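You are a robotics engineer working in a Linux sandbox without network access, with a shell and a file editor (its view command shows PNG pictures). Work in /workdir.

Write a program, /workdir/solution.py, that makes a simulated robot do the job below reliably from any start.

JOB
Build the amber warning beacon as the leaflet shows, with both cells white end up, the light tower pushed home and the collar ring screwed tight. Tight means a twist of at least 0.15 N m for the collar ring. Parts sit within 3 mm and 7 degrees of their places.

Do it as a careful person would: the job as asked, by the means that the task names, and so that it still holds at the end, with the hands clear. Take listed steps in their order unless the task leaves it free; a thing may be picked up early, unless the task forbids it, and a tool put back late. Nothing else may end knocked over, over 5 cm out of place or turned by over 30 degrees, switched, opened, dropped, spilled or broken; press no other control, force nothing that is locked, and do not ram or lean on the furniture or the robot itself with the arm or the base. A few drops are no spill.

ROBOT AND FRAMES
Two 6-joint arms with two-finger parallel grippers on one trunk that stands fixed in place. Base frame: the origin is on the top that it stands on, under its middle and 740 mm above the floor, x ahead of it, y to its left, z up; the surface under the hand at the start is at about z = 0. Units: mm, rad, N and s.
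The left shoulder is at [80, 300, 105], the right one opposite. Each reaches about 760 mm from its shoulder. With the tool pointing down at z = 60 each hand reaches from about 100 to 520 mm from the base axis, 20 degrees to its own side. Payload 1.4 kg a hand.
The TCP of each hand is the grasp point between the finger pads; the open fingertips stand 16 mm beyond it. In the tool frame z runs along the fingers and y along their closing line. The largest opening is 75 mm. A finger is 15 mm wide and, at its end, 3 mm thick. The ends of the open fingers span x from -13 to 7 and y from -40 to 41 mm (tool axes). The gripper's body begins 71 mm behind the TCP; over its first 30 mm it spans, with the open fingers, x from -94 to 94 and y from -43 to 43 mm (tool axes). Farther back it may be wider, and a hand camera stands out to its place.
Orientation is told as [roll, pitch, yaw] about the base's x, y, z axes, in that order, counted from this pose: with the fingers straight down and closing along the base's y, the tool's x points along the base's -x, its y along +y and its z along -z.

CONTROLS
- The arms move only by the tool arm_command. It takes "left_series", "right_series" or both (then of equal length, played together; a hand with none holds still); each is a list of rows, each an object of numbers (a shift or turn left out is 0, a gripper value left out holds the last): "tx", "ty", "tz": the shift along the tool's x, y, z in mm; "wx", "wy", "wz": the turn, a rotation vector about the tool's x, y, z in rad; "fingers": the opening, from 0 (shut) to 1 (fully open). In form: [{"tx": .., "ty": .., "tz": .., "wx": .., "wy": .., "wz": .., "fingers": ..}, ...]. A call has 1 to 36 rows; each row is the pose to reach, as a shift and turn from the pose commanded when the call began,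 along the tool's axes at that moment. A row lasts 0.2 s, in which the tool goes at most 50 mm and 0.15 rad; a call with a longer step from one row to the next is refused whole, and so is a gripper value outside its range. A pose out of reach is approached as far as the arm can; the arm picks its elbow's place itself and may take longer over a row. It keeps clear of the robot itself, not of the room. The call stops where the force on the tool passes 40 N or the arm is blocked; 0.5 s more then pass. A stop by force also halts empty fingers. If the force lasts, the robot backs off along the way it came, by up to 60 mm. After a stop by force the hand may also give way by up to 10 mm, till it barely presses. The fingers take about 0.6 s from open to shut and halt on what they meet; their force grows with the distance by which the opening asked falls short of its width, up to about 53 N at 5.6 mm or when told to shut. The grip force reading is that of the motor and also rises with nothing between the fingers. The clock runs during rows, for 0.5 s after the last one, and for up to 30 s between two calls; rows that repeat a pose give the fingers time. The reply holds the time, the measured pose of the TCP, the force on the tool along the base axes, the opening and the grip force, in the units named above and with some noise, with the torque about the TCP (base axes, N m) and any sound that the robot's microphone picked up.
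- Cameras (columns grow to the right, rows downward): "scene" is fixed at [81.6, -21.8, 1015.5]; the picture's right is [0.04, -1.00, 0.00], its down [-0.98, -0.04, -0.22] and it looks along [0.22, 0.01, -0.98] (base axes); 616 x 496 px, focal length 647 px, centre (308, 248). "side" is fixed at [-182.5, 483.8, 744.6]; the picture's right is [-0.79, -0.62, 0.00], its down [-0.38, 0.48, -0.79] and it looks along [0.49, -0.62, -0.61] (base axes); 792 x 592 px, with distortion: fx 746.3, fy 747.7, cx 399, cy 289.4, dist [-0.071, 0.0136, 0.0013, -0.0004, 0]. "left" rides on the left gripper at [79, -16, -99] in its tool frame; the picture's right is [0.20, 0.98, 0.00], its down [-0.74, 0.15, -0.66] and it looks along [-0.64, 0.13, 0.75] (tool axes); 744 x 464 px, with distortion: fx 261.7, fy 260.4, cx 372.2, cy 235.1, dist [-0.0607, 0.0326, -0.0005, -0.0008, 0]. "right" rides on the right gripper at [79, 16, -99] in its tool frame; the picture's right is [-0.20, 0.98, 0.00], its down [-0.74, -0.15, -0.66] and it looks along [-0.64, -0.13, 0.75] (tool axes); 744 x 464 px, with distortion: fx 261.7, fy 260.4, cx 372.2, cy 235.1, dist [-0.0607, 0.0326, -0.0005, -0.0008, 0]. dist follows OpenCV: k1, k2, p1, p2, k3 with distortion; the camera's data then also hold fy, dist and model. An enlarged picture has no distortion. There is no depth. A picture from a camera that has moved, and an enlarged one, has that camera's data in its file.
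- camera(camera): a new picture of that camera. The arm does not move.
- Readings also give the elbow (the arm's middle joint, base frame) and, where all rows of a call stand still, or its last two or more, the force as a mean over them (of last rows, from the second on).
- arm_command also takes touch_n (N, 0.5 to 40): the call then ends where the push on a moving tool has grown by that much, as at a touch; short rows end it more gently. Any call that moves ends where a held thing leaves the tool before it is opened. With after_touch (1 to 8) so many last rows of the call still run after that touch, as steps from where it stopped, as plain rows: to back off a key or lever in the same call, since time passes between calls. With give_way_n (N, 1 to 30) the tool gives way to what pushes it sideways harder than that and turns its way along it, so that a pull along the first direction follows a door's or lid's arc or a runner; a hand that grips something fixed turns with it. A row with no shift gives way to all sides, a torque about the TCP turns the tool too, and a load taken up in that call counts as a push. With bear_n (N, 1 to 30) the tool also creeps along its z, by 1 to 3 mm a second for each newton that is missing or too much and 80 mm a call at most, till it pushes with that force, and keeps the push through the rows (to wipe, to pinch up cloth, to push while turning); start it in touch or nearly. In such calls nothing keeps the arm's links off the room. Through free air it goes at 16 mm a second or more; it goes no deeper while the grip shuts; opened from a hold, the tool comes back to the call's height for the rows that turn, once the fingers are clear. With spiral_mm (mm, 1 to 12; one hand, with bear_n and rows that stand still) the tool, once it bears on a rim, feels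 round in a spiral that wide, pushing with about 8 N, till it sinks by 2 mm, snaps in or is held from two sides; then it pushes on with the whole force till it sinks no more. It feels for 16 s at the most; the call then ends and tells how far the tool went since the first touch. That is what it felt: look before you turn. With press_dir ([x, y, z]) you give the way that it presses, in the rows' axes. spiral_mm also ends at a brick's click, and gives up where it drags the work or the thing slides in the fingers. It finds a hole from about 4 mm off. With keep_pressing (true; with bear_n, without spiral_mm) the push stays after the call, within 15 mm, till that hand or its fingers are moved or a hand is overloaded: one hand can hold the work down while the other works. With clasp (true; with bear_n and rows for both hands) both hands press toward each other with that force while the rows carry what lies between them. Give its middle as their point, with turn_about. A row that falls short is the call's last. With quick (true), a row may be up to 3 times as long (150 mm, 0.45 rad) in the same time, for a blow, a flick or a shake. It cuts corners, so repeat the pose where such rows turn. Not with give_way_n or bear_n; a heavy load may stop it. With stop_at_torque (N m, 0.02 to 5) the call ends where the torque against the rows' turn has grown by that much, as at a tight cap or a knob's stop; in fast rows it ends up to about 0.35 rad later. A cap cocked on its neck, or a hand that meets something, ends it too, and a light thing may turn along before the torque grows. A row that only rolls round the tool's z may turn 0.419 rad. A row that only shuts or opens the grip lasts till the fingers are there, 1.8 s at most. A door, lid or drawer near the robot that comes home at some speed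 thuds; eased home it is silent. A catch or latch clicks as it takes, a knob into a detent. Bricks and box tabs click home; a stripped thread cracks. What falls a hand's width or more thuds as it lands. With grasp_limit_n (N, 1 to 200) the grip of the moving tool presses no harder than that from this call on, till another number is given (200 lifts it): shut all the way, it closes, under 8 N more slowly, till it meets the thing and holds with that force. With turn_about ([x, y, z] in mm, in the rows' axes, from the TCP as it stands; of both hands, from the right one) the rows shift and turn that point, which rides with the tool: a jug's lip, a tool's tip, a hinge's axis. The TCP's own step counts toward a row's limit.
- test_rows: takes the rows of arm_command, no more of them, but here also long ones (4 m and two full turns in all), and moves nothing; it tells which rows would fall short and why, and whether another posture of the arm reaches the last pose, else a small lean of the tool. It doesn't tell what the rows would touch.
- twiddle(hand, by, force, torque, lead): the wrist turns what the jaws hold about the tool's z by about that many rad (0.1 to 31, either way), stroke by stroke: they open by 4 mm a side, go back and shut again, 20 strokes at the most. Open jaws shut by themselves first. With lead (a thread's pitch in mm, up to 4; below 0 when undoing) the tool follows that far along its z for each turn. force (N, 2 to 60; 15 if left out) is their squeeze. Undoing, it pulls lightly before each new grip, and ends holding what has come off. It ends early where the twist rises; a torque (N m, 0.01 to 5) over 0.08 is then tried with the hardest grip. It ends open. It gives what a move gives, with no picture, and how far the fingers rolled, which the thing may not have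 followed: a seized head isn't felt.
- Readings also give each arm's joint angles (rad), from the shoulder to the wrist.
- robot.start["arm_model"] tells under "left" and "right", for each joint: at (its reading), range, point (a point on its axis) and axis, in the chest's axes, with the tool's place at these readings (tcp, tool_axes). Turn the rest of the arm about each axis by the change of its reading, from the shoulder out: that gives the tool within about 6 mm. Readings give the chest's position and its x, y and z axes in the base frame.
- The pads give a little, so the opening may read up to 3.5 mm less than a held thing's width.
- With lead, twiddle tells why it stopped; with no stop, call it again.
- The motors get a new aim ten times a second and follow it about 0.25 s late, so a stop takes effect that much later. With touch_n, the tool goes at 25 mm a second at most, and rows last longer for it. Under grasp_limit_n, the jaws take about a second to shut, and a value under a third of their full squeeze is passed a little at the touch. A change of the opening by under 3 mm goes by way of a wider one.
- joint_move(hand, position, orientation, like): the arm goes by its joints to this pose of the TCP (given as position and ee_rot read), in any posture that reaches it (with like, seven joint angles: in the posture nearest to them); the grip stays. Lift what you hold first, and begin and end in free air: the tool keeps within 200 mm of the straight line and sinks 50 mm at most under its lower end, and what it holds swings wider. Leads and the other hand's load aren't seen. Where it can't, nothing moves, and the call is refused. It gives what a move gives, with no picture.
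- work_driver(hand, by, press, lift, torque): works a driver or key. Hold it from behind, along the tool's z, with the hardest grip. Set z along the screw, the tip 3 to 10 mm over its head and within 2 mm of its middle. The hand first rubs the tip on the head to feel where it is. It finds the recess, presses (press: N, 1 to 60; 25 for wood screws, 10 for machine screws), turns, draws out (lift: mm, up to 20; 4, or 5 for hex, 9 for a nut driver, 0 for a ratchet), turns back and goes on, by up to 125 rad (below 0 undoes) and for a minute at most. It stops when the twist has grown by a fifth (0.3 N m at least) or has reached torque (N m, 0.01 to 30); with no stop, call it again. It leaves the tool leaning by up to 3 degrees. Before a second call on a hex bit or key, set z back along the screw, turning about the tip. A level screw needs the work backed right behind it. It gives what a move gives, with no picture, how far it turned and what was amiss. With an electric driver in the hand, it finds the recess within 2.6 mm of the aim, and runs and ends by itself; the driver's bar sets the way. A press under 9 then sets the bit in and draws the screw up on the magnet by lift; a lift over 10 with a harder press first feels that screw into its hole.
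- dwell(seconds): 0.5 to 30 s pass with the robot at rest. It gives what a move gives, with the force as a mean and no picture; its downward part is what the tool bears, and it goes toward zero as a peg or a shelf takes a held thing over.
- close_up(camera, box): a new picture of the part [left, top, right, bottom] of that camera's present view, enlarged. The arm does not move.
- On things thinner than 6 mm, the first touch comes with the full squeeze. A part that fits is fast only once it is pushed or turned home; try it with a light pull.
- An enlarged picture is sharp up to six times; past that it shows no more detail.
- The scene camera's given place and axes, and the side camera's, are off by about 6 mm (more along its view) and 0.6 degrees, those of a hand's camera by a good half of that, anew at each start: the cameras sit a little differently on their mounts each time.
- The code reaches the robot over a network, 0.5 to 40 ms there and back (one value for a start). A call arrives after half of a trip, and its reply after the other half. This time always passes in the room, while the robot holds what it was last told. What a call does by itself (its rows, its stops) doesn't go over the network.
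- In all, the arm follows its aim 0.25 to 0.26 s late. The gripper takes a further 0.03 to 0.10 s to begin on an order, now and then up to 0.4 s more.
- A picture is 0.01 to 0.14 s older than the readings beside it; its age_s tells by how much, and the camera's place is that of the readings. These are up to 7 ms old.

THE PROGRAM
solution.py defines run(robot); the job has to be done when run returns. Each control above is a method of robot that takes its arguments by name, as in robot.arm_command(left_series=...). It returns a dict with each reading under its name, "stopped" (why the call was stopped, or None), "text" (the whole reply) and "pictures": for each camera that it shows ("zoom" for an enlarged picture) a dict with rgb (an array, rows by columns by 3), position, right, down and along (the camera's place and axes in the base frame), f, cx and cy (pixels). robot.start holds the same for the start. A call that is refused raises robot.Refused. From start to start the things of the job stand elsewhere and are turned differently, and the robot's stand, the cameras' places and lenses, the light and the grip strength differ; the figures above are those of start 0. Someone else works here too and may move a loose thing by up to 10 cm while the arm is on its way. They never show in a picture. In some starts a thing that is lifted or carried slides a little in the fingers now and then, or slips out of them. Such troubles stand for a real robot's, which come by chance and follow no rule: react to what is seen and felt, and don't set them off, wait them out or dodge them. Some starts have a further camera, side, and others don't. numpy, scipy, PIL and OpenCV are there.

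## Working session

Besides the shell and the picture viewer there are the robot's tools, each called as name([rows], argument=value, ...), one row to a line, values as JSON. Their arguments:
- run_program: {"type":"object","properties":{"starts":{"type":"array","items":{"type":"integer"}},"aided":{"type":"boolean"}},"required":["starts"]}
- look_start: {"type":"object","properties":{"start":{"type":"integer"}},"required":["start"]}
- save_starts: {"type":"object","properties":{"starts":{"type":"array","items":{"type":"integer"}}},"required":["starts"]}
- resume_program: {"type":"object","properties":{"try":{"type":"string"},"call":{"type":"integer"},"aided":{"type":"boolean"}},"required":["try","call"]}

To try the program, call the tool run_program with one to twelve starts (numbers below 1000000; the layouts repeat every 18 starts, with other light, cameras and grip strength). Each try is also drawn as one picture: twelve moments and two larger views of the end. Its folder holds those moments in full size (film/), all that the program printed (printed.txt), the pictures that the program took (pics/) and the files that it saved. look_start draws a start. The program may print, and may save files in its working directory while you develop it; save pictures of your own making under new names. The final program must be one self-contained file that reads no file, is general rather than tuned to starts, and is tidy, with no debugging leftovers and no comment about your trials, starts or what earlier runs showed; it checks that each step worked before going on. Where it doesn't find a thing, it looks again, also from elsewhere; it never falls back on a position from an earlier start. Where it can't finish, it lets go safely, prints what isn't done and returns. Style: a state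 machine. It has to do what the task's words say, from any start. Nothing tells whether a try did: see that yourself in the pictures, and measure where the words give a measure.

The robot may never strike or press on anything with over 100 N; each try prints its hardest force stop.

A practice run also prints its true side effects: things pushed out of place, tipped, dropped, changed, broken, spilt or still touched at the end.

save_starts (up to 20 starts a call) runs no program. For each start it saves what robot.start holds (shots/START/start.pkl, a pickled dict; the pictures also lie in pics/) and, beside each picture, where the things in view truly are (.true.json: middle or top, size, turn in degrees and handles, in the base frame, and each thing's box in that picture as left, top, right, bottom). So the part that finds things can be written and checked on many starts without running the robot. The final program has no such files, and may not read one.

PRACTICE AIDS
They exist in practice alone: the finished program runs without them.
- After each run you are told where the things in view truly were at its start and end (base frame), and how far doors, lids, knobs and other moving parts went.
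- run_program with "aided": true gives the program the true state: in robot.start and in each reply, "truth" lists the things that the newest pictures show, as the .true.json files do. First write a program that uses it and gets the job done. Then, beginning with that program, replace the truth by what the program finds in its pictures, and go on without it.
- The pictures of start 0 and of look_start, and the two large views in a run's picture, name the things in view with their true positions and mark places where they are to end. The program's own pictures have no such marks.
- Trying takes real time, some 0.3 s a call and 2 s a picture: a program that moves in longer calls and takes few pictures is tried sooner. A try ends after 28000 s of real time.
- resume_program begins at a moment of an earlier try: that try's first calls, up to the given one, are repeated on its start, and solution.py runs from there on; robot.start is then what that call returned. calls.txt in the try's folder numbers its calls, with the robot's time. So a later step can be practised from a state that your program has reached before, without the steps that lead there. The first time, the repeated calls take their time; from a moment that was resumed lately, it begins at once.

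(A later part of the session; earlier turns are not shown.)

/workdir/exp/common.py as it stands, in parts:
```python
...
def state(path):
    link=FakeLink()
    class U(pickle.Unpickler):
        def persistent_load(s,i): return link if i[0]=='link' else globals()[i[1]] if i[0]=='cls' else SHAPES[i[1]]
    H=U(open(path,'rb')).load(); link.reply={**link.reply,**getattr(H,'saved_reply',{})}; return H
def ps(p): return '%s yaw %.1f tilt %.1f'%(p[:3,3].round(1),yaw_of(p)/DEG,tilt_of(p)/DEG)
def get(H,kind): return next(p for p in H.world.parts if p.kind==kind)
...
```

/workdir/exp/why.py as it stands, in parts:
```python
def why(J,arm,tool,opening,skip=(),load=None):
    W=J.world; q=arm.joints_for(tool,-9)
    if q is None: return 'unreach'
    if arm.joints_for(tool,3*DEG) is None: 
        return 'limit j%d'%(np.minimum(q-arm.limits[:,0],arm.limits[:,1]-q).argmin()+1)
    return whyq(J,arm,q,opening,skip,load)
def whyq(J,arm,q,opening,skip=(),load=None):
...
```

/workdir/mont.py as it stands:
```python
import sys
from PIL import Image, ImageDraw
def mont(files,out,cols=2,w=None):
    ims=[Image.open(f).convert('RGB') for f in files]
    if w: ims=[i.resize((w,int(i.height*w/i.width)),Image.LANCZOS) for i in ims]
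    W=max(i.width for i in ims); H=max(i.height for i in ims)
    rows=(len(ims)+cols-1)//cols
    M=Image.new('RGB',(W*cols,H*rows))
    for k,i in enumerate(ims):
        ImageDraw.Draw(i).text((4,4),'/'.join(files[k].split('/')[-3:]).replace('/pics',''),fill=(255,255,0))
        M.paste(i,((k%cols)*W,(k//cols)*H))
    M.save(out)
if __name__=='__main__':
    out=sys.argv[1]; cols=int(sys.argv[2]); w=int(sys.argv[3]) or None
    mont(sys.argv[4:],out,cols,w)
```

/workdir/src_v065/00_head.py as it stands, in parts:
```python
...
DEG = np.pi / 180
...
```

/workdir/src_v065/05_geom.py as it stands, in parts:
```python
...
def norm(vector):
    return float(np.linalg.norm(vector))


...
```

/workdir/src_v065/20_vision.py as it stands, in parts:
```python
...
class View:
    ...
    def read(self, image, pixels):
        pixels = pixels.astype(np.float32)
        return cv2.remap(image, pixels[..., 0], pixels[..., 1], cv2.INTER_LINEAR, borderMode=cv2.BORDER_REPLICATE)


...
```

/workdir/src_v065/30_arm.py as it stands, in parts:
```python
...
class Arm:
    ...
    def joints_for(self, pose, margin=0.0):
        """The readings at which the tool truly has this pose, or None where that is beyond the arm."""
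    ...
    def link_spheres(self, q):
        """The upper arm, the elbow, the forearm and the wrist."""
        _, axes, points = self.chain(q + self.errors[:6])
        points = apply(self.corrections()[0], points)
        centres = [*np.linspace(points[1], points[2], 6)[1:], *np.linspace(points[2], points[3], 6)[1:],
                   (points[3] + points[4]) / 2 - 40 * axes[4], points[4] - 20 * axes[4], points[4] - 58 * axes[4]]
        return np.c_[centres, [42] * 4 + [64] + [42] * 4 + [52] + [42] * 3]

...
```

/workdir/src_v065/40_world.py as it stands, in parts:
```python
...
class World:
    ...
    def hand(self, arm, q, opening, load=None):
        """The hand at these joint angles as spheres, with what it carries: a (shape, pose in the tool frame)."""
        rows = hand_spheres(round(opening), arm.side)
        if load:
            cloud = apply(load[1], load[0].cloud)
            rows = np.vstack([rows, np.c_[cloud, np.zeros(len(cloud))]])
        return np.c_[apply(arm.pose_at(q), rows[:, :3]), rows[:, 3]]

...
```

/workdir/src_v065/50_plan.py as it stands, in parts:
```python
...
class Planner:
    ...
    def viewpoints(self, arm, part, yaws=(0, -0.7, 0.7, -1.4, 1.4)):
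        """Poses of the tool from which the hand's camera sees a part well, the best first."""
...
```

```bash
cd /workdir && cat src/30_arm.py
```

```text
# ---------------------------------------------------------------- the arms

TOOL_DOWN = np.diag([-1.0, 1.0, -1.0])
UPPER_ARM, FOREARM, WRIST, HAND = 264.0, np.array([-60.0, 0, 245.0]), 74.0, np.array([44.0, 0, 166.2])
FULL_OPENING, FINGERTIP, MAX_ROWS, NO_LIMIT, MAX_LAG = 75.0, 16.0, 36, 200, 0.03
STIFFNESS = np.array([80.0, 80.0, 80.0, 10.0, 10.0, 10.0])
# Along a finger: z, the x of its slanting back edge, and its thickness. Its straight front edge is at x = 7.
FINGER_Z = np.array([-76, -62, -52, -45, -33, -10, 16.0])
FINGER_BACK = np.array([-96, -94, -64, -56, -45, -27.5, -4.7])
FINGER_THICKNESS = np.array([27, 27, 24.5, 21.6, 16.7, 7.3, 2.9])
PEDESTAL = Tube(48, 0, 140)
# How far an arm may be off: six joint zeros, a shift and turn of its foot, a shift and turn of its tool.
ARM_ERRORS = np.r_[[3 * DEG] * 6, [15.0] * 3, [1.2 * DEG] * 3, [1.5] * 3, [0.4 * DEG] * 3]


class Fingers:
    """Both fingers at one opening, as a solid in the tool frame, grown by `margin`."""

    def __init__(self, opening, margin):
        self.opening, self.margin = opening, margin

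    def distance(self, points):
        x, y, z = points[..., 0], np.abs(points[..., 1]) - self.opening / 2, points[..., 2]
        return np.max([x - 7, np.interp(z, FINGER_Z, FINGER_BACK) - x, -y, y - np.interp(z, FINGER_Z, FINGER_THICKNESS),
                       z - FINGERTIP], 0) - self.margin


def finger_shape(opening):
    edges = []
    for k in (-1, 1):
        def at(x, y, z):
            return x, k * (opening / 2 + y), z
        edges += [Line(at(7, 3.22, 14), at(7.2, 7.32, -9.5), "dark", (0, -k, 0)),
                  Line(at(7.2, 8.15, -12.5), at(7.5, 21.6, -45), "dark", (0, -k, 0)),
                  Line(at(5.5, 0, 15.7), at(-3.2, 0, 15.7), "dark", -UP),
                  Line(at(7, 1, 16), at(7, 1.8, 16), "dark", -UP),
                  Line(at(-6.2, 0, 14.3), at(-31, 0.86, -14), "dark", (1, 0, -0.5))]
    return Shape(edges, [Fingers(opening, -1.5)], np.pi)


@functools.lru_cache(None)
def hand_spheres(opening, side):
    """The gripper and its camera as rows of x, y, z and radius in the tool frame."""
    rows = []
    for z, k in itertools.product((16, 13, 10, 6, 2, -3, -10, -18, -26, -35, -45, -54, -62), (-1, 1)):
        back, thickness = np.interp(z, FINGER_Z, FINGER_BACK), np.interp(z, FINGER_Z, FINGER_THICKNESS)
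        for x in np.linspace(back, 7, 2 + int((7 - back) / (3.0 if z > 0 else 9.0))):
            rows += [(x, k * (opening / 2 + y), z, 0) for y in (0, thickness)]
    wide = max(opening / 2 + 13, 30)
    rows += [(x, y, -85, 15) for x in np.linspace(-83, 0, 5) for y in np.linspace(-wide, wide, 5)]
    rows += [(-50, 0, -120, 44), (-44, 0, -160, 38), (87, 17 if side == "right" else -17, -108, 21)]
    rows += [(x, 0, -122, 16) for x in (5, 30, 55)]
    return np.array(rows, float)


def cross_matrix(v):
    return np.array([[0, -v[2], v[1]], [v[2], 0, -v[0]], [-v[1], v[0], 0]])


class Arm:
    """One arm. Joint angles are as read; poses are true ones, as far as `errors` is calibrated."""

    def __init__(self, link, side):
        self.link, self.side = link, side
        start = link.reply
        model = start["arm_model"][side]
        self.foot = np.array(start["chest position"]) + [*model["point"][0][:2], 0]
        self.limits = np.array(model["range"])[[0, 1, 3, 4, 5, 6]]
        self.limits[4] -= np.pi / 2
        if side == "left":
            self.limits[0] = -self.limits[0, ::-1]
        self.errors = np.zeros(18)
        self.command, self.lag = self.reading, np.zeros(6)
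        self.home = self.idle = self.joints
        self.picture = start["pictures"][side]
        self.mount = self.given_mount = inverse(self.reading) @ camera_pose(self.picture)
        self.held, self.calibrated, self.mount_fixes = None, False, []
        self.trail, self.fell_short = [self.joints], False

    @property
    def reading(self):
        roll, pitch, yaw = self.link.reply[self.side + "_ee_rot"]
        turn = rot([0, 0, yaw]) @ rot([0, pitch, 0]) @ rot([roll, 0, 0])
        return frame(self.link.reply[self.side + "_position"], turn @ TOOL_DOWN)

    @property
    def joints(self):
        return self.solve(self.reading, strict=False)

    @property
    def opening(self):
        return self.link.reply[self.side + "_width"]

    @property
    def grip_force(self):
        return self.link.reply[self.side + "_gripper_force"]

    @property
    def pose(self):
        return self.pose_at(self.joints)

    @property
    def camera(self):
        return self.pose @ self.mount

    @property
    def fingers(self):
        """The shape and pose of the fingers, which hide things from the hand's camera."""
        return Shape([], [Fingers(self.opening, 1.2)]), self.pose

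    @property
    def handicap(self):
        """What it adds to the cost of a plan to use this arm."""
        return 0.0 if self.calibrated else 3.0

    def outline(self, q):
        """The arm at these joint angles, in a few spheres."""
        hand = hand_spheres(FULL_OPENING, self.side)[::4]
        return np.vstack([np.c_[apply(self.pose_at(q), hand[:, :3]), hand[:, 3] + 5], self.link_spheres(q)])

    def lookout(self, swing, radius):
        """The joint angles at which the hand points down from well above the table."""
        return self.solve(upright(self.foot * [1, 1, 0], swing * DEG) @ frame([radius, 0, 150], TOOL_DOWN))

    def bearing(self, place):
        return float(np.arctan2(*(place - self.foot)[1::-1]))

    def before(self, place, radius):
        """The point that lies so far from the arm's foot, toward a place."""
        return self.foot + unit((place - self.foot) * [1, 1, 0]) * radius

    def chain(self, q):
        """The ideal arm: its tool pose, and each joint's axis and a point on it."""
        x, y = np.eye(3)[:2]
        base = rot(UP * q[0])
        upper, fore, wrist = (base @ rot(y * angle) for angle in np.cumsum(q[1:4]))
        tool = wrist @ rot(x * q[4]) @ rot(UP * q[5])
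        points = np.cumsum([self.foot, 20 * base[:, 0], UPPER_ARM * upper[:, 2], fore @ FOREARM, WRIST * wrist[:, 2],
                            0 * UP], 0)
        axes = np.array([UP, base[:, 1], base[:, 1], base[:, 1], wrist[:, 0], tool[:, 2]])
        return frame(points[5] + tool @ HAND, tool), axes, points

    def solve(self, pose, strict=True):
        """The ideal arm's joints for a tool pose; None where it is out of reach, if strict."""
        wrist = pose[:3, 3] - pose[:3, :3] @ HAND - self.foot
        swing = np.arctan2(wrist[1], wrist[0])
        local = rot(-UP * swing) @ pose[:3, :3]
        pitch = np.arctan2(local[0, 2], local[2, 2])
        out, high = np.hypot(*wrist[:2]) - 20 - WRIST * np.sin(pitch), wrist[2] - WRIST * np.cos(pitch)
        fore = norm(FOREARM)
        cosine = (out ** 2 + high ** 2 - UPPER_ARM ** 2 - fore ** 2) / (2 * UPPER_ARM * fore)
        if strict and abs(cosine) > 0.93:
            return None
        bend = np.arccos(np.clip(cosine, -1, 1))
        shoulder = np.arctan2(out, high) - np.arctan2(fore * np.sin(bend), UPPER_ARM + fore * np.cos(bend))
        elbow = bend - np.arctan2(FOREARM[0], FOREARM[2])
        return np.array([swing, shoulder, elbow, wrapped(pitch - shoulder - elbow),
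                         np.arcsin(np.clip(-local[1, 2], -1, 1)), np.arctan2(local[1, 0], local[1, 1])])

    def corrections(self):
        foot = nudged(frame(self.foot), self.errors[6:12]) @ frame(-self.foot)
        return foot, nudged(np.eye(4), self.errors[12:])

    def pose_at(self, q):
        foot, tool = self.corrections()
        return foot @ self.chain(q + self.errors[:6])[0] @ tool

    def joints_for(self, pose, margin=0.0):
        """The readings at which the tool truly has this pose, or None where that is beyond the arm."""
        foot, tool = self.corrections()
        true = self.solve(inverse(foot) @ pose @ inverse(tool))
        if true is None:
            return None
        q = true - self.errors[:6]
        return q if min(self.slack(q), self.slack(true)) >= margin else None

    def slack(self, q):
        return min((q - self.limits[:, 0]).min(), (self.limits[:, 1] - q).min())

    def error_jacobian(self, q, point):
        """How a point that rides with the tool is shifted and turned by each of the arm's errors."""
        pose, axes, points = self.chain(q + self.errors[:6])
        blocks = [np.vstack([np.cross(axes, point - points).T, axes.T])]
        for turn, origin in ((np.eye(3), self.foot), (pose[:3, :3], pose[:3, 3])):
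            blocks.append(np.block([[turn, -cross_matrix(point - origin) @ turn], [np.zeros((3, 3)), turn]]))
        return np.hstack(blocks)

    def link_spheres(self, q):
        """The upper arm, the elbow, the forearm and the wrist."""
        _, axes, points = self.chain(q + self.errors[:6])
        points = apply(self.corrections()[0], points)
        centres = [*np.linspace(points[1], points[2], 6)[1:], *np.linspace(points[2], points[3], 6)[1:],
                   (points[3] + points[4]) / 2 - 40 * axes[4], points[4] - 20 * axes[4], points[4] - 58 * axes[4]]
        return np.c_[centres, [42] * 4 + [64] + [42] * 4 + [52] + [42] * 3]

    def own_gap(self, q, opening):
        """The gap between the hand and the arm's own foot and upper arm, if these joint angles were the true ones."""
        pose, _, points = self.chain(q)
        spheres = hand_spheres(round(opening), self.side)
        centres, upper = apply(pose, spheres[:, :3]), np.linspace(points[1], points[2], 6)[1:5]
        to_upper = np.linalg.norm(centres[:, None] - upper, axis=-1).min(1) - 34
        return float((np.minimum(to_upper, PEDESTAL.distance(centres - self.foot * [1, 1, 0])) - spheres[:, 3]).min())

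    def effort(self, a, b, stride, swing):
        """How many rows it takes from one posture to another, at `stride` mm and `swing` rad a row."""
        poses = [self.chain(q)[0] for q in np.linspace(a, b, 5)]
        twists = np.array([twist_to(*pair) for pair in zip(poses, poses[1:])])
        return int(4 * max(np.linalg.norm(twists[:, :3], axis=1).max() / stride,
                           np.linalg.norm(twists[:, 3:], axis=1).max() / swing)) + 1

    @property
    def aim(self):
        """The posture that the arm was last told to take."""
        return self.solve(self.command, strict=False) + self.lag

    def play(self, path, fingers=None, adapt=True, **options):
        """Runs through these joint angles, a row each if it can, and tells why it was stopped, if it was. With
        `adapt`, most of what the arm falls short by is made up for in the next call."""
        legs = zip([self.aim, *path], path)
        path = [q for a, b in legs for q in np.linspace(a, b, self.effort(a, b, 46, 0.14) + 1)[1:]]
        for begin in range(0, len(path), MAX_ROWS):
            goals, rows = [self.chain(q - self.lag)[0] for q in path[begin:begin + MAX_ROWS]], []
            for goal in goals:
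                step = inverse(self.command) @ goal
                rows.append(dict(zip(("tx", "ty", "tz", "wx", "wy", "wz"), map(float, (*step[:3, 3], *rotvec(step))))))
                if fingers is not None:
                    rows[-1]["fingers"] = float(np.clip(fingers / FULL_OPENING, 0, 1))
            reply = self.link.call("arm_command", **{self.side + "_series": rows}, **options)
            self.fell_short = "out of reach" in reply["text"]
            self.command = self.reading if reply["stopped"] or self.fell_short else goals[-1]
            if reply["stopped"] or "leant on" in reply["text"]:
                return reply["stopped"] or "it leant on something"
            if self.fell_short and np.abs(self.joints - path[:begin + MAX_ROWS][-1]).max() > 0.04:
                return "it fell short"
        if adapt and not self.fell_short:
            self.lag = np.clip(self.lag + 0.6 * np.clip(self.joints - path[-1], -0.02, 0.02), -MAX_LAG, MAX_LAG)
        return None

    def sweep(self, waypoints, fingers=None):
        """Moves by the joints through these postures, at an easy pace."""
        path = [self.joints]
        for q in waypoints:
            path += list(np.linspace(path[-1], q, self.effort(path[-1], q, 30, 0.12) + 1)[1:])
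        stopped = self.play(path[1:-1] + [path[-2] * 0.3 + path[-1] * 0.7, path[-1]], fingers)
        self.trail += path[1:np.abs(np.array(path) - self.joints).max(1).argmin() + 1]
        if stopped:
            raise Setback(f"the {self.side} arm did not get there: {stopped}")

    def back_out(self):
        """Goes back along the last stretch of its travels, away from where the robot would not let it pass."""
        way = []
        while self.trail and (len(way) < 2 or np.abs(way[-1] - self.joints).max() < 0.2):
            way.append(self.trail.pop())
        self.trail += way[-1:]
        self.play(way)

    def straining(self, q, force, point):
        """The aim at which the soft joints, held at `q`, push down on `point` with `force`."""
        _, axes, points = self.chain(q + self.errors[:6])
        levers = apply(inverse(self.corrections()[0]), point) - points
        return q - np.cross(axes, levers) @ UP * force / 1000 / STIFFNESS

    def push(self, pose, force, point, rows=3):
        """Aims for a pose and, on top of that, pushes down on `point` with `force`."""
        q = self.joints_for(pose)
        if q is None or self.play([self.straining(q, force, point)] * rows, adapt=False):
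            raise Setback(f"the {self.side} hand could not push")

    def line(self, goal, step):
        """The postures along a straight way to a pose, `step` mm apart."""
        start = self.pose
        twist = twist_to(start, goal)
        count = int(max(norm(twist[:3]) / step, norm(twist[3:]) / 0.1)) + 1
        path = [self.joints_for(nudged(start, twist * (k + 1) / count)) for k in range(count)]
        if any(q is None for q in path):
            raise Setback(f"a pose is out of the {self.side} arm's reach")
        return path

    def glide(self, goal, step=12.0, tolerance=None, adapt=True):
        """Goes straight to a pose and, if a tolerance is given, corrects until it is that near. A thing that is only
        pinched, not held, may be reported as lost when it gives in the fingers; the move goes on then."""
        for _ in range(6):
            stopped = self.play(self.line(goal, step), adapt=adapt)
            if stopped and (self.held or "left the tool" not in stopped):
                raise Setback(f"the {self.side} hand did not get there: {stopped}")
            if not stopped and (tolerance is None or norm(twist_to(self.pose, goal)[:3]) < tolerance):
                return

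    def stay(self, rows=1, fingers=None, **options):
        return self.play([self.aim] * rows, fingers, adapt=False, **options)

    def open_to(self, opening):
        """Sets the fingers to an opening and waits for them."""
        for _ in range(3):
            if abs(self.opening - opening) > 1.2:
                self.stay(1, opening, grasp_limit_n=NO_LIMIT)

    def rise(self, height, step=12.0):
        """Draws the hand straight up, by as much of `height` as the arm can; it gets higher if it leans outward."""
        across = unit(np.cross(self.pose[:3, 3] - self.foot, UP))
        for share, lean in itertools.product((1.0, 0.75, 0.5, 0.25), (0, 3 * DEG, 6 * DEG)):
            goal = nudged(self.pose, np.r_[UP * height * share, lean * across])
            if self.joints_for(goal, DEG) is not None:
                return self.glide(goal, step)

    def snap(self, points, pad):
        """An enlarged picture of these points, with `pad` mm to spare around them."""
        wide = View(self.picture, self.camera)
        pixels, spare = wide.project(points), pad * wide.scale(points.mean(0))
        low, high = pixels.min(0) - spare, pixels.max(0) + spare
        size = wide.size * np.clip(((high - low) / wide.size).max(), 1 / 5.9, 1)
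        corner = np.clip((low + high - size) / 2, 0, wide.size - size)
        return View(self.link.close_up(self.side, [*corner, *(corner + size)]), self.camera)

    def find_fingers(self):
        """Corrects the camera's place on the hand by where it sees the open fingers."""
        shape, pose = finger_shape(self.opening), self.pose
        view = self.snap(apply(pose, shape.cloud[shape.cloud[:, 2] > -16]), 8)
        spread, sight = np.r_[[5.0] * 3, [0.006] * 3], unit(pose[:3, 3] - view.eye)
        depths = [0.0] if len(self.mount_fixes) > 1 else np.arange(-16.0, 17, 4)
        guesses = [search(view, shape, shifted(pose, depth * sight), 13, 1.0)[0][1] for depth in depths]
        result = max((fit(view, shape, fit(view, shape, guess, spread, 3.0).pose, spread, 1.0) for guess in guesses),
                     key=lambda result: result.quality)
        if result.quality > 0.6:
            self.mount_fixes.append(twist_to(self.given_mount, inverse(result.pose) @ self.camera))
            self.mount = nudged(self.given_mount, np.median(self.mount_fixes, 0))


class Link:
    """The way to the robot; keeps the newest readings."""

    def __init__(self, robot):
        self.robot, self.reply, self.sounds = robot, robot.start, []

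    def call(self, control, **arguments):
        try:
            reply = getattr(self.robot, control)(**arguments)
        except self.robot.Refused as refusal:
            raise Setback(f"the robot refused a call: {refusal}") from refusal
        self.reply = {**self.reply, **reply}
        self.sounds += [line for line in reply["text"].splitlines() if line.startswith("heard")]
        return reply

    @property
    def snapped(self):
        return any("snap" in sound or "click" in sound for sound in self.sounds)

    def close_up(self, camera, box):
        return self.call("close_up", camera=camera, box=[int(edge) for edge in box])["pictures"]["zoom"]

    def camera(self, camera):
        return self.call("camera", camera=camera)["pictures"][camera]
```

```bash
cd /workdir && cut -c1-260 runs/065_start217/log.txt | tail -60; cat exp/why.py | head -40
```

```text
[206 321s] == RECOVER tower
[207 322s]    arm l 4  F [-1.0, 3.4, 0.4] T [0.0, -0.01, 0.02] w 75.1 0.1  
[207 322s] STATE 207 fetch
[207 322s] == FETCH tower
[207 322s] DIRECT tower
[207 322s] direct => (inf, None) cpu 0.4
[207 322s] STAGED tower
[207 322s] staged => ('left', [0, -35], 'skew 13', 0.0, '[ 280.  -105.     6.7] yaw -115.4 tilt 90.0') cpu 0.4
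[207 322s] CALIBRATE left tower
[208 324s]    arm l 2  F [-0.3, 2.0, -0.9] T [-0.01, -0.03, 0.03] w 75.1 0.1  
[208 324s] FIND_FINGERS
[209 324s] find_fingers => (4, '[ 9.76 -1.79 -5.29] [-0.2 -0.   0.1]') cpu 0.1
[210 324s] look tower q 0.91 n 72 moved [-0.   -0.69 -0.88] [-0.6  0.4  0.5] sd [1.9 2.2 1.8] -> [ 136.5 -228.7    5.8] yaw 155.2 tilt 90.7
[211 326s]    arm l 10  F [0.7, -1.6, 0.5] T [0.0, 0.01, 0.0] w 75.1 0.1  left hand out of reach, approached as far as the arm can: row 4 (row 4: the arm would meet the robot's body; short by 1.0 mm and 0.052 rad)
[211 326s] !! SETBACK fetch the left arm did not get there: it fell short | sweep:800 < travel:1174 < visit:1970 < calibrate:1996
[211 326s] == RECOVER tower
[212 327s]    arm l 3  F [-0.2, -3.2, 0.7] T [0.0, 0.0, 0.02] w 75.1 0.0  
[212 327s] STATE 212 fetch
[212 327s] == FETCH tower
[212 327s] DIRECT tower
[212 327s] direct => (inf, None) cpu 0.4
[212 327s] STAGED tower
[212 327s] staged => ('left', [0, -35], 'skew 13', 0.0, '[ 280.  -105.     6.7] yaw -115.2 tilt 90.0') cpu 0.4
[212 327s] CALIBRATE left tower
[213 329s]    arm l 2  F [-1.4, 2.1, -0.4] T [-0.02, 0.05, -0.01] w 75.1 0.1  
[214 329s] look tower q 0.92 n 73 moved [-1.97 -1.3  -1.11] [-0.  -0.1 -0.1] sd [1.7 1.9 1.7] -> [ 134.6 -229.4    5.6] yaw 154.5 tilt 89.9
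[215 331s]    arm l 10  F [-0.9, -0.2, 0.7] T [0.0, 0.01, 0.01] w 75.1 0.1  left hand out of reach, approached as far as the arm can: row 4 (row 4: the arm would meet the robot's body; short by 3.0 mm and 0.105 rad)
[215 331s] !! SETBACK fetch the left arm did not get there: it fell short | sweep:800 < travel:1174 < visit:1970 < calibrate:1996
[215 331s] == RECOVER tower
[216 332s]    arm l 3  F [0.7, -3.4, 0.2] T [0.03, -0.01, 0.01] w 75.1 0.0  
[216 332s] STATE 216 fetch
[216 332s] == FETCH tower
[216 332s] DIRECT tower
[216 332s] direct => (inf, None) cpu 0.4
[216 332s] STAGED tower
[216 332s] staged => ('left', [0, -30], 'skew 13', 0.0, '[ 280.  -105.     6.7] yaw -115.3 tilt 90.0') cpu 0.5
[216 332s] CALIBRATE left tower
[217 334s]    arm l 2  F [-0.5, 1.3, -1.6] T [0.02, -0.02, 0.0] w 75.1 0.0  
[218 334s] look tower q 0.91 n 72 moved [ 0.51 -0.32 -0.4 ] [-0.3  0.3  0.3] sd [1.6 1.7 1.6] -> [ 137.1 -228.4    6.3] yaw 155.1 tilt 90.4
[219 336s]    arm l 10  F [0.1, -1.1, -0.6] T [0.04, 0.0, -0.03] w 75.1 0.1  left hand out of reach, approached as far as the arm can: row 4 (row 4: the arm would meet the robot's body; short by 2.0 mm and 0.07 rad)
[219 336s] !! SETBACK fetch the left arm did not get there: it fell short | sweep:800 < travel:1174 < visit:1970 < calibrate:1996
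[219 336s] == RECOVER tower
[220 337s]    arm l 3  F [-1.2, 4.7, -0.9] T [-0.05, -0.02, 0.05] w 75.1 0.2  
[220 337s] STATE 220 fetch
[220 337s] == FETCH tower
[220 337s] DIRECT tower
[220 337s] direct => (inf, None) cpu 0.4
[220 337s] STAGED tower
[220 337s] staged => ('left', [0, -30], 'skew 13', 0.0, '[ 280.  -105.     6.7] yaw -115.2 tilt 90.0') cpu 0.4
[220 337s] CALIBRATE left tower
[221 339s]    arm l 2  F [-0.3, 0.1, -0.6] T [-0.03, -0.01, 0.0] w 75.1 0.0  
[222 339s] look tower q 0.91 n 72 moved [-0.34 -0.7  -0.19] [-0.4  0.2  0.2] sd [1.6 1.6 1.5] -> [ 136.2 -228.8    6.5] yaw 154.9 tilt 90.4
[223 340s]    arm l 10  F [0.8, -0.6, 0.6] T [-0.02, -0.03, -0.02] w 75.1 0.0  left hand out of reach, approached as far as the arm can: row 4 (row 4: the arm would meet the robot's body; short by 3.0 mm and 0.105 rad)
[223 340s] !! SETBACK fetch the left arm did not get there: it fell short | sweep:800 < travel:1174 < visit:1970 < calibrate:1996
[223 340s] == RECOVER tower
[224 342s]    arm l 4  F [-1.5, 1.9, -0.9] T [-0.03, -0.04, 0.02] w 75.1 0.0  
[224 342s] == FINISH tower
[225 350s]    arm l 35  F [-0.1, 0.0, 0.3] T [-0.01, -0.01, 0.01] w 75.1 0.2  
[226 353s]    arm r 13  F [-0.5, 0.2, -0.6] T [-0.03, 0.06, -0.01] w 74.8 0.1  
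[226 353s] END cpu 164
def why(J,arm,tool,opening,skip=(),load=None):
    W=J.world; q=arm.joints_for(tool,-9)
    if q is None: return 'unreach'
    if arm.joints_for(tool,3*DEG) is None: 
        return 'limit j%d'%(np.minimum(q-arm.limits[:,0],arm.limits[:,1]-q).argmin()+1)
    return whyq(J,arm,q,opening,skip,load)
def whyq(J,arm,q,opening,skip=(),load=None):
    W=J.world; hand, links = W.hand(arm,q,opening,load), arm.link_spheres(q); body=np.vstack([hand,links])
    gaps={'own':min(arm.own_gap(q,opening)-12,arm.own_gap(q+arm.errors[:6],opening)-6),'low':lowest(links)-15}
    if lowest(hand)<1.2: gaps['hlow']=lowest(hand)-1.2
    names=['pole','footR','footL','leaflet','wall','clutter']
    for i,th in enumerate(W.fixtures+W.obstacles+W.parts):
        if not carried_by(th,[*skip,arm]): gaps[getattr(th,'kind',None) or names[i]]=gap_to(hand if th in W.fixtures[1:] else body,th.shape,th.pose)-th.margin
    for o in W.arms:
        if o is not arm: gaps['other']=sphere_gap(body[body[:,3]>0],W.parked[o])-25
    return ' '.join('%s %.0f'%(k,v) for v,k in sorted((v,k) for k,v in gaps.items())[:2])
def chartpic(J,k,out='pics/m1.png'):
    W=J.world; V=views(k); o=[o for o in V if o['tag']=='scene'][-1]; v=View(o['pic']); im=cv2.resize(o['pic']['rgb'],None,fx=1.5,fy=1.5,interpolation=cv2.INTER_CUBIC)
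    for ob,c in zip(W.obstacles[::2],[(255,0,0),(255,0,255)]):
        g=ob.shape.solids[0].gaps; m=(g<0)&(g>-6)
        for p in v.project(GRID[m]): cv2.circle(im,tuple((p*1.5).astype(int).tolist()),1,c,-1)
    for p in v.project(GRID[:,np.abs(GRID[0,:,1]-W.obstacles[1].shape.solids[0].high[1]).argmin()]): cv2.circle(im,tuple((p*1.5).astype(int).tolist()),1,(0,0,255),-1)
    for p in W.parts:
        if not p.parent: u=v.project(p.middle); cv2.putText(im,p.kind,tuple((u*1.5).astype(int).tolist()),0,.5,(255,255,0),1)
    return im
```

```bash
cd /workdir && cat exp/dev.py && cat exp/common.py && cat exp/r1.py; ls runs/065_start217 | head -30; head -5 runs/065_start217/calls.txt
```

```text
# ---- practice hooks
import os, pickle, time, sys, traceback
from PIL import Image
np.set_printoptions(precision=2, suppress=True, linewidth=220)
LOG = open('log.txt', 'w'); DEV = dict(n=0, calls=0, t=0.0, views=[], link=None, rec=[])
os.makedirs('my', exist_ok=True)
class TooLong(Exception): pass
def log(*a): print('[%d %.0fs]' % (DEV['calls'], DEV['t']), *a, file=LOG, flush=True)
def tw(t): return '%s %s' % (np.asarray(t[:3]).round(2), (np.asarray(t[3:]) / DEG).round(1))
def ps(p): return '%s yaw %.1f tilt %.1f' % (p[:3, 3].round(1), yaw_of(p) / DEG, tilt_of(p) / DEG)
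class Counting:
    def __init__(s, robot): s.robot = robot; s.start = robot.start; s.Refused = robot.Refused
    def __getattr__(s, name):
        f = getattr(s.robot, name)
        def call(**k):
            r = f(**k); DEV['calls'] += 1; DEV['t'] = r.get('time_s', DEV['t'])
            if DEV['t'] > 1500: raise TooLong()
            if 'truth' in r: DEV['truth'] = r['truth']
            if name not in ('camera', 'close_up'):
                side = k.get('hand') or ('left' if 'left_series' in k else 'right')
                extra = {a: b for a, b in k.items() if not a.endswith('series')}
                txt = [l for l in r['text'].split('\n') if l and not l.startswith(('left_', 'right_', 'chest', 'time_s', 'truth', 'head pan')) and 'joints allow' not in l]
                log('  ', name[:3], side[0], len(k.get(side + '_series', [])), extra or '', 'F', r[side + '_force'], 'T', r[side + '_torque'], 'w', r[side + '_width'], r[side + '_gripper_force'], r['stopped'] or '', ' | '.join(txt)[:400])
            return r
        return call
def overlay(view, items, text):
    im = (255 * (view.rgb / 255) ** 0.7).astype(np.uint8).copy()
    for shape, pose, screens in items:
        view.screens = screens; t = Trace(view, shape, pose)
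        if not len(t.chosen): continue
        sc = view.scale(pose[:3, 3]); g, s = find_edges(view, t, max(.3 * sc, 2))
        for p, gg, ss in zip(t.pixels, g, s):
            ok = abs(gg) < max(.22 * sc, 1.2) and ss > .12
            cv2.circle(im, tuple(int(round(v * 16)) for v in p), 18, (0, 255, 0) if ok else (255, 0, 255), -1, cv2.LINE_AA, 4)
    cv2.putText(im, text, (4, im.shape[0] - 8), 0, .5, (255, 255, 0), 1, cv2.LINE_AA)
    return im
_find = find
def find(view, shape, pose, doubt):
    r = _find(view, shape, pose, doubt); kind = next((k for k, v in SHAPES.items() if v.edges[0] is shape.edges[0]), '?')
    DEV['views'].append((view, shape, r, list(view.screens), kind, pose, doubt))
    return r
_look = Hands.look
def look(self, arm, *parts, **k):
    DEV['views'] = []; q = arm.joints; tool = arm.pose; out = _look(self, arm, *parts, **k); V = DEV['views']
    name = '%03d_%s' % (DEV['calls'], '_'.join(p.kind for p in parts)); view = V[0][0]
    Image.fromarray(overlay(view, [(v[1], v[2].pose, v[3]) for v in V], name + ' ' + ' '.join('%.2f' % v[2].quality for v in V))).save('my/%s.jpg' % name, quality=85)
    DEV['rec'].append(dict(name=name, side=arm.side, q=q, tool=tool, opening=arm.opening, camera=view.pose, focal=view.focal, centre=view.centre, held=arm.held and arm.held.kind,
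                           fits=[dict(kind=v[4], pose=v[2].pose, quality=v[2].quality, expected=v[5], doubt=v[6]) for v in V], world=[(p.kind, p.pose, p.fitted) for p in self.world.parts]))
    for v in V: log('look', v[4], 'q %.2f n %d' % (v[2].quality, v[2].count), 'moved', tw(twist_to(v[5], v[2].pose)), 'sd', np.sqrt(np.diag(v[6]))[:3].round(1), '->', ps(v[2].pose))
    return out
Hands.look = look
def wrap(cls, name, show=None):
    f = getattr(cls, name)
    def g(self, *a, **k):
        log(name.upper(), *[getattr(x, 'kind', None) or getattr(x, 'side', None) or (x if isinstance(x, (int, float, str)) else '') for x in a])
        t0 = time.process_time(); r = f(self, *a, **k)
        if show: log(name, '=>', show(self, r), 'cpu %.1f' % (time.process_time() - t0))
        return r
    setattr(cls, name, g)
def dump(obj, tag):
    class P(pickle.Pickler):
        def persistent_id(s, o):
            if o is obj.hands.link: return ('link',)
            if isinstance(o, type) and o.__name__ in globals() and globals()[o.__name__] is o: return ('cls', o.__name__)
            if isinstance(o, Shape):
                for k, v in SHAPES.items():
                    if v is o: return ('shape', k)
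    obj.saved_reply = {k: v for k, v in obj.hands.link.reply.items() if k != 'pictures'}
    keep = obj.survey.views, obj.survey.finds, obj.setback; obj.survey.views, obj.survey.finds, obj.setback = [], [], None
    with open('state_%d.pkl' % DEV['calls'], 'wb') as f: P(f).dump(obj)
    obj.survey.views, obj.survey.finds, obj.setback = keep
    log('STATE', DEV['calls'], tag)
def undump(path, link):
    class U(pickle.Unpickler):
        def persistent_load(s, i): return link if i[0] == 'link' else globals()[i[1]] if i[0] == 'cls' else SHAPES[i[1]]
    DEV['calls'] = int(path.split('_')[-1][:-4])
    job = U(open(path, 'rb')).load()
    for arm in job.world.arms: arm.__dict__.setdefault('trail', [arm.idle]); arm.__dict__.setdefault('fell_short', False)
    return job
def shot(link, tag, P=None, half=40, cams=('side', 'scene')):
    for cam in cams:
        pic = link.camera(cam)
        if P is not None:
            v = View(pic); u = v.project(np.array(P, float)); h = max(half * v.scale(np.array(P, float)), v.size[1] / 12); w = h * v.size[0] / v.size[1]
            pic = link.close_up(cam, [u[0] - w, u[1] - h, u[0] + w, u[1] + h])
        Image.fromarray(pic['rgb']).save('my/%03d_%s_%s.png' % (DEV['calls'], tag, cam))
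for n in ('pick', 'insert', 'align', 'put_down', 'inspect', 'calibrate', 'centre_seal', 'straddle'): wrap(Hands, n)
wrap(Hands, 'press_home', lambda s, r: r)
wrap(Arm, 'find_fingers', lambda s, r: (len(s.mount_fixes), s.mount_fixes and tw(s.mount_fixes[-1])))
wrap(Hands, 'unseat'); wrap(Planner, 'unseating', lambda s, r: showplan(r)); wrap(Hands, 'enter'); wrap(Planner, 'righting', lambda s, r: showplan(r)); wrap(Hands, 'press_on')
def showplan(p): return p and (p.arm.side, np.round(p.grasp.family, 2).tolist(), 'skew %.0f' % (norm(twist_to(p.grasp.local, p.grasp.approach)[3:]) / DEG), p.release, p.spot is not None and ps(p.spot))
wrap(Planner, 'direct', lambda s, r: (round(r[0], 2), showplan(r[1]))); wrap(Planner, 'staged', lambda s, r: showplan(r)); wrap(Planner, 'site', lambda s, r: showplan(r))
wrap(Screwing, 'height', lambda s, r: '%.1f turned %.0f' % (r, s.turned / DEG)); wrap(Screwing, 'tighten', lambda s, r: r)
_turn = Screwing.turn
def turn(self, yaws, press):
    r = _turn(self, yaws, press); log('turn %.0f press %.0f lag %.3f twist %.3f z %.1f' % (yaws[-1] / DEG, press, r, self.twist(r), self.arm.pose[2, 3])); return r
Screwing.turn = turn
_scan = Survey.scan
def scan(self, camera, wide, marked, thorough):
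    t0 = time.process_time(); before = self.lost(); _scan(self, camera, wide, marked, thorough)
    if before: log('scan', camera, 'cpu %.0f' % (time.process_time() - t0), 'found', [(p.kind, *p.middle[:2].round().astype(int).tolist(), max([round(float(f[0]), 2) for f in self.finds if f[1] == p.kind and norm(middle_of(p.shape, f[2]) - p.middle) < 5], default=0)) for p in before if not p.lost], 'lost', [p.kind for p in self.world.parts if p.lost])
Survey.scan = scan
def state(name):
    f = getattr(Job, name)
    def g(self):
        if name in ('site', 'fetch', 'fit', 'screw', 'tighten', 'search', 'check', 'unseat', 'settle', 'right'): dump(self, name)
        log('==', name.upper(), self.due and self.due.kind)
        try: return f(self)
        except Setback as e: log('!! SETBACK', name, e, '|', ' < '.join('%s:%d' % (fr.name, fr.lineno) for fr in traceback.extract_tb(e.__traceback__)[::-1][:4])); raise
    g.__name__ = name; setattr(Job, name, g)
for n in ('search', 'measure', 'site', 'fetch', 'set_aside', 'fit', 'check', 'screw', 'tighten', 'recover', 'finish', 'settle', 'unseat', 'right', 'make_room', 'level'): state(n)
_target = Hands.target
def target(self, arm, part):
    t = _target(self, arm, part); e = twist_to(t, part.pose); ax = unit((part.pose[:3, 3] - arm.camera[:3, 3]) * [1, 1, 0])
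    log('  off %s away %.2f side %.2f h %.2f' % (part.kind, e[:3] @ ax, e[:3] @ np.cross(UP, ax), e[2]), (e[3:] / DEG).round(1)); return t
Hands.target = target
Part.disturbed = False; Planner.cramped = set()
RESUME = None
def run(robot):
    try:
        if RESUME:
            job = undump(RESUME, Link(Counting(robot))); job.begin = job.decide
            job.hands.link.reply = {**job.saved_reply, **job.hands.link.reply}
        else: job = Job(Counting(robot))
        job.run()
    except Exception: log(traceback.format_exc()); print(traceback.format_exc()[-600:])
    pickle.dump(DEV['rec'], open('rec.pkl', 'wb')); log('END cpu %.0f' % time.process_time())
import sys,os,glob,pickle,json,time
from PIL import Image
for f in sorted(glob.glob('/workdir/src/[0-8]*.py')): exec(compile(open(f).read(),f,'exec'))
Part.disturbed=False; Planner.cramped=set()
np.set_printoptions(precision=2,suppress=True,linewidth=200)
def load(run):
    R=pickle.load(open(f'{run}/rec.pkl','rb'))
    for r in R: r['pic']=dict(r['cam'],rgb=np.array(Image.open(f"{run}/{r['file']}").convert('RGB')))
    return R
def draw(view,items,gamma=0.7,text=None):
    im=(255*(view.rgb/255)**gamma).astype(np.uint8).copy()
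    for shape,pose in items:
        t=Trace(view,shape,pose)
        if not len(t.chosen): continue
        sc=view.scale(pose[:3,3]); g,s=find_edges(view,t,max(.3*sc,2))
        for p,gg,ss in zip(t.pixels,g,s):
            ok=abs(gg)<max(.22*sc,1.2) and ss>.12
            cv2.circle(im,tuple(int(round(v*16)) for v in p),18,(0,255,0) if ok else (255,0,255),-1,cv2.LINE_AA,4)
    if text: cv2.putText(im,text,(4,im.shape[0]-8),0,.5,(255,255,0),1,cv2.LINE_AA)
    return im
def sheet(ims,out,cols=2,w=None):
    if w: ims=[cv2.resize(i,(w,int(i.shape[0]*w/i.shape[1])),interpolation=cv2.INTER_AREA) for i in ims]
    H=max(i.shape[0] for i in ims);W=max(i.shape[1] for i in ims); M=np.zeros((H*((len(ims)+cols-1)//cols),W*cols,3),np.uint8)
    for k,i in enumerate(ims): M[k//cols*H:k//cols*H+i.shape[0],k%cols*W:k%cols*W+i.shape[1]]=i
    Image.fromarray(M).save(out)
class FakeLink:
    def __init__(s,start=0): s.reply=pickle.load(open(f'/workdir/shots/{start}/start.pkl','rb'))
def state(path):
    link=FakeLink()
    class U(pickle.Unpickler):
        def persistent_load(s,i): return link if i[0]=='link' else globals()[i[1]] if i[0]=='cls' else SHAPES[i[1]]
    H=U(open(path,'rb')).load(); link.reply={**link.reply,**getattr(H,'saved_reply',{})}; return H
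def ps(p): return '%s yaw %.1f tilt %.1f'%(p[:3,3].round(1),yaw_of(p)/DEG,tilt_of(p)/DEG)
def get(H,kind): return next(p for p in H.world.parts if p.kind==kind)
def recs(run):
    R=pickle.load(open(f'/workdir/runs/{run}/rec.pkl','rb')); J={}
    files=sorted(glob.glob(f'/workdir/runs/{run}/pics/*_zoom.json'),key=lambda f:int(os.path.basename(f).split('_')[0])); ds=[json.load(open(f)) for f in files]; i=0
    for r in R:
        for j in range(i,len(ds)):
            if abs(ds[j]['f']-r['focal'][0])<.06 and abs(ds[j]['cx']-.5-r['centre'][0])<.06 and abs(ds[j]['cy']-.5-r['centre'][1])<.06: r['file']=files[j][:-5]+'.png'; r['data']=ds[j]; i=j+1; break
    return [r for r in R if 'file' in r]
def view_of(r,skip=()):
    v=View(dict(r['data'],rgb=np.array(Image.open(r['file']).convert('RGB'))),r['camera']); v.screens=[(Shape([],[Fingers(r['opening'],1.2)]),r['tool'])]; return v
RESUME='/workdir/runs/062_start195/state_363.pkl'
_undump=undump
def undump(p,l):
    J=_undump(p,l); J.setbacks.clear(); J.visits.clear(); J.sited=True; return J
calls.txt
film
film.png
log.txt
my
pics
printed.txt
rec.pkl
solution.py
state_114.pkl
state_128.pkl
state_130.pkl
state_141.pkl
state_155.pkl
state_157.pkl
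state_168.pkl
state_194.pkl
state_196.pkl
state_202.pkl
state_207.pkl
state_212.pkl
state_216.pkl
state_220.pkl
state_73.pkl
state_98.pkl
1 0.1 s close_up
2 1.0 s close_up
3 1.8 s camera
4 2.0 s close_up
5 2.1 s close_up
```

```bash
cd /workdir && ls runs/065_start217/film; ls runs/065_start217/*.png runs/065_start217/*.jpg 2>/dev/null; cut -c1-220 runs/065_start217/log.txt | grep -n "FETCH tower" | head -2; awk -F'[][ ]' '$2>=190 && $2<=207' runs/065_start217/log.txt | cut -c1-240
```

```text
00_0s.png
01_36s.png
02_54s.png
03_65s.png
04_86s.png
05_106s.png
06_161s.png
07_194s.png
08_232s.png
09_260s.png
10_312s.png
11_353s.png
runs/065_start217/film.png
290:[196 301s] == FETCH tower
306:[202 317s] == FETCH tower
[190 293s] look base q 0.82 n 208 moved [0.09 0.23 0.06] [-0.   0.1  0.1] sd [1.4 1.4 1.4] -> [ 295.6 -179.8    0.1] yaw -2.9 tilt 0.1
[190 293s] look board q 0.92 n 121 moved [-0.03 -0.33  0.46] [-0.3 -0.7 -0.2] sd [0.6 2.5 2.5] -> [ 295.3 -179.9   70.3] yaw 176.8 tilt 0.8
[190 293s]   off board away 0.16 side 0.50 h 3.76 [ 0.1 -0.2 -0.1]
[191 295s]    arm r 2  F [0.8, 0.0, 1.1] T [0.0, 0.02, 0.02] w 16.5 19.6  
[192 296s]    arm r 2  F [0.1, 0.4, 0.3] T [-0.02, 0.0, -0.04] w 21.2 0.1  
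[193 297s]    arm r 1 {'grasp_limit_n': 200} F [0.3, 0.4, -0.2] T [-0.02, 0.02, 0.03] w 21.2 0.1  
[194 298s]    arm r 2  F [-0.2, -0.3, -0.6] T [0.0, -0.03, 0.01] w 21.2 0.0  
[194 298s] STATE 194 check
[194 298s] == CHECK board
[194 298s] INSPECT base board
[195 301s]    arm r 10  F [0.2, 1.1, 0.5] T [0.03, 0.01, -0.01] w 74.8 0.2  
[196 301s] look base q 0.77 n 189 moved [ 0.14 -0.23  0.74] [-0.  -0.  -0.5] sd [2.3 2.3 1.5] -> [ 295.7 -180.3    0.7] yaw -3.5 tilt 0.0
[196 301s] look board q 0.91 n 154 moved [-0.44  0.32 -0.52] [0.  0.  0.1] sd [1. 1. 2.] -> [ 295.2 -179.9   66.2] yaw 176.6 tilt 0.0
[196 301s] STATE 196 fetch
[196 301s] == FETCH tower
[196 301s] DIRECT tower
[196 301s] direct => (inf, None) cpu 0.4
[196 301s] STAGED tower
[196 301s] staged => ('left', [0, -35], 'skew 0', 0.0, '[ 280.  -105.     6.7] yaw -116.3 tilt 90.0') cpu 0.5
[196 301s] CALIBRATE left tower
[197 305s]    arm r 10  F [1.6, -0.3, 1.4] T [-0.02, 0.0, -0.04] w 74.8 0.0  
[198 312s]    arm l 33  F [-0.1, -1.5, -0.2] T [0.01, -0.02, -0.03] w 75.1 0.1  
[198 312s] FIND_FINGERS
[199 312s] find_fingers => (2, '[ 9.49 -1.75 -5.66] [-0.2  0.2  0.1]') cpu 0.5
[200 312s] look tower q 0.82 n 65 moved [-15.15 -22.64  11.69] [0.1 5.2 0.4] sd [21.8 17.8 18.3] -> [ 121.1 -249.2   18.4] yaw 158.9 tilt 92.2
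[201 316s]    arm l 11  F [0.7, -0.1, 0.2] T [-0.01, -0.01, -0.01] w 75.1 0.0  left hand out of reach, approached as far as the arm can: row 6 (row 6: the arm would meet the robot's body; short by 5.0 mm and 0.122 rad)
[201 316s] !! SETBACK fetch the left arm did not get there: it fell short | sweep:800 < travel:1174 < visit:1970 < calibrate:1996
[201 316s] == RECOVER tower
[202 317s]    arm l 4  F [0.6, -1.4, -0.5] T [0.0, -0.02, -0.03] w 75.1 0.1  
[202 317s] STATE 202 fetch
[202 317s] == FETCH tower
[202 317s] DIRECT tower
[202 317s] direct => (inf, None) cpu 0.4
[202 317s] STAGED tower
[202 317s] staged => ('left', [0, -35], 'skew 0', 0.0, '[ 280.  -105.     6.7] yaw -116.1 tilt 90.0') cpu 0.4
[202 317s] CALIBRATE left tower
[203 319s]    arm l 3  F [-1.0, 2.5, -1.1] T [-0.03, -0.03, 0.04] w 75.1 0.1  
[203 319s] FIND_FINGERS
[204 319s] find_fingers => (3, '[ 9.71 -1.83 -5.31] [-0.2 -0.   0.1]') cpu 0.1
[205 319s] look tower q 0.92 n 73 moved [ 1.81 -1.73 -1.21] [-0.7  0.7 -0. ] sd [4.5 5.4 3.2] -> [ 138.1 -228.9    5.5] yaw 154.3 tilt 90.9
[206 321s]    arm l 10  F [0.1, 2.2, -0.3] T [-0.01, 0.01, 0.02] w 75.1 0.1  left hand out of reach, approached as far as the arm can: row 5 (row 5: the arm would meet the robot's body; short by 3.0 mm and 0.105 rad)
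[206 321s] !! SETBACK fetch the left arm did not get there: it fell short | sweep:800 < travel:1174 < visit:1970 < calibrate:1996
[206 321s] == RECOVER tower
[207 322s]    arm l 4  F [-1.0, 3.4, 0.4] T [0.0, -0.01, 0.02] w 75.1 0.1  
[207 322s] STATE 207 fetch
[207 322s] == FETCH tower
[207 322s] DIRECT tower
[207 322s] direct => (inf, None) cpu 0.4
[207 322s] STAGED tower
[207 322s] staged => ('left', [0, -35], 'skew 13', 0.0, '[ 280.  -105.     6.7] yaw -115.4 tilt 90.0') cpu 0.4
[207 322s] CALIBRATE left tower
```

```bash
cd /workdir && cat > exp/t217.py <<'EOF'
exec(open('/workdir/exp/common.py').read()); exec(open('/workdir/exp/why.py').read())
J=state('/workdir/runs/065_start217/state_216.pkl'); W=J.world; L=W.arms[1]; R=W.arms[0]; tower=get(J,'tower')
print('joints',L.joints/DEG,'err',L.errors[:6]/DEG,L.errors[6:9])
for yaw in (-.9,.9,0):
    vp=next(J.planner.viewpoints(L,tower,[yaw]),None)
    if vp is None: print(yaw,None); continue
    q=L.joints_for(vp); print(yaw,ps(vp),q/DEG,whyq(J,L,q,75))
q0=L.joints_for(next(J.planner.viewpoints(L,tower,[-.9]))); q1=L.joints_for(next(J.planner.viewpoints(L,tower,[.9])))
names=['u1','u2','u3','u4','elb','f1','f2','f3','f4','wr','w1','w2','w3']
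for s in np.linspace(0,1,11):
    q=q0+s*(q1-q0); ls=L.link_spheres(q); h=W.hand(L,q,75)
    d=np.linalg.norm(ls[:,:2],axis=1)-ls[:,3]; i=d.argmin()
    dh=np.linalg.norm(h[:,:2],axis=1)-h[:,3]; k=dh.argmin()
    dr=np.linalg.norm(h[:,:2]-R.foot[:2],axis=1)-h[:,3]; m=dr.argmin()
    print('%.1f'%s,(q/DEG).round(),whyq(J,L,q,75),'| link',names[i],ls[i].round(),'%.0f'%d[i],'| hand',h[k].round(),'%.0f'%dh[k],'| footR',h[m].round(),'%.0f'%dr[m])
EOF
python exp/t217.py; python mont.py pics/m1.png 2 600 runs/065_start217/film/10_312s.png runs/065_start217/film/11_353s.png
```

```text
joints [-75.59  41.39  62.71  49.71  27.39  47.18] err [-0.27 -0.17  1.21  1.47 -0.8  -0.65] [12.67  2.85 -2.75]
-0.9 [ 155.  -204.7   66.1] yaw -132.8 tilt 145.0 [-74.68  43.49  58.42  54.76  30.57  52.81] other 21 tower 36
0.9 None
0 [ 134.5 -186.3   58.5] yaw -81.3 tilt 130.0 [-82.68  19.35 107.6    0.24  -0.09  -1.  ] tower 30 footR 35Traceback (most recent call last):
  File "/workdir/exp/t217.py", line 8, in <module>
    q0=L.joints_for(next(J.planner.viewpoints(L,tower,[-.9]))); q1=L.joints_for(next(J.planner.viewpoints(L,tower,[.9])))
                                                                                ~~~~^^^^^^^^^^^^^^^^^^^^^^^^^^^^^^^^^^^^
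StopIteration
```

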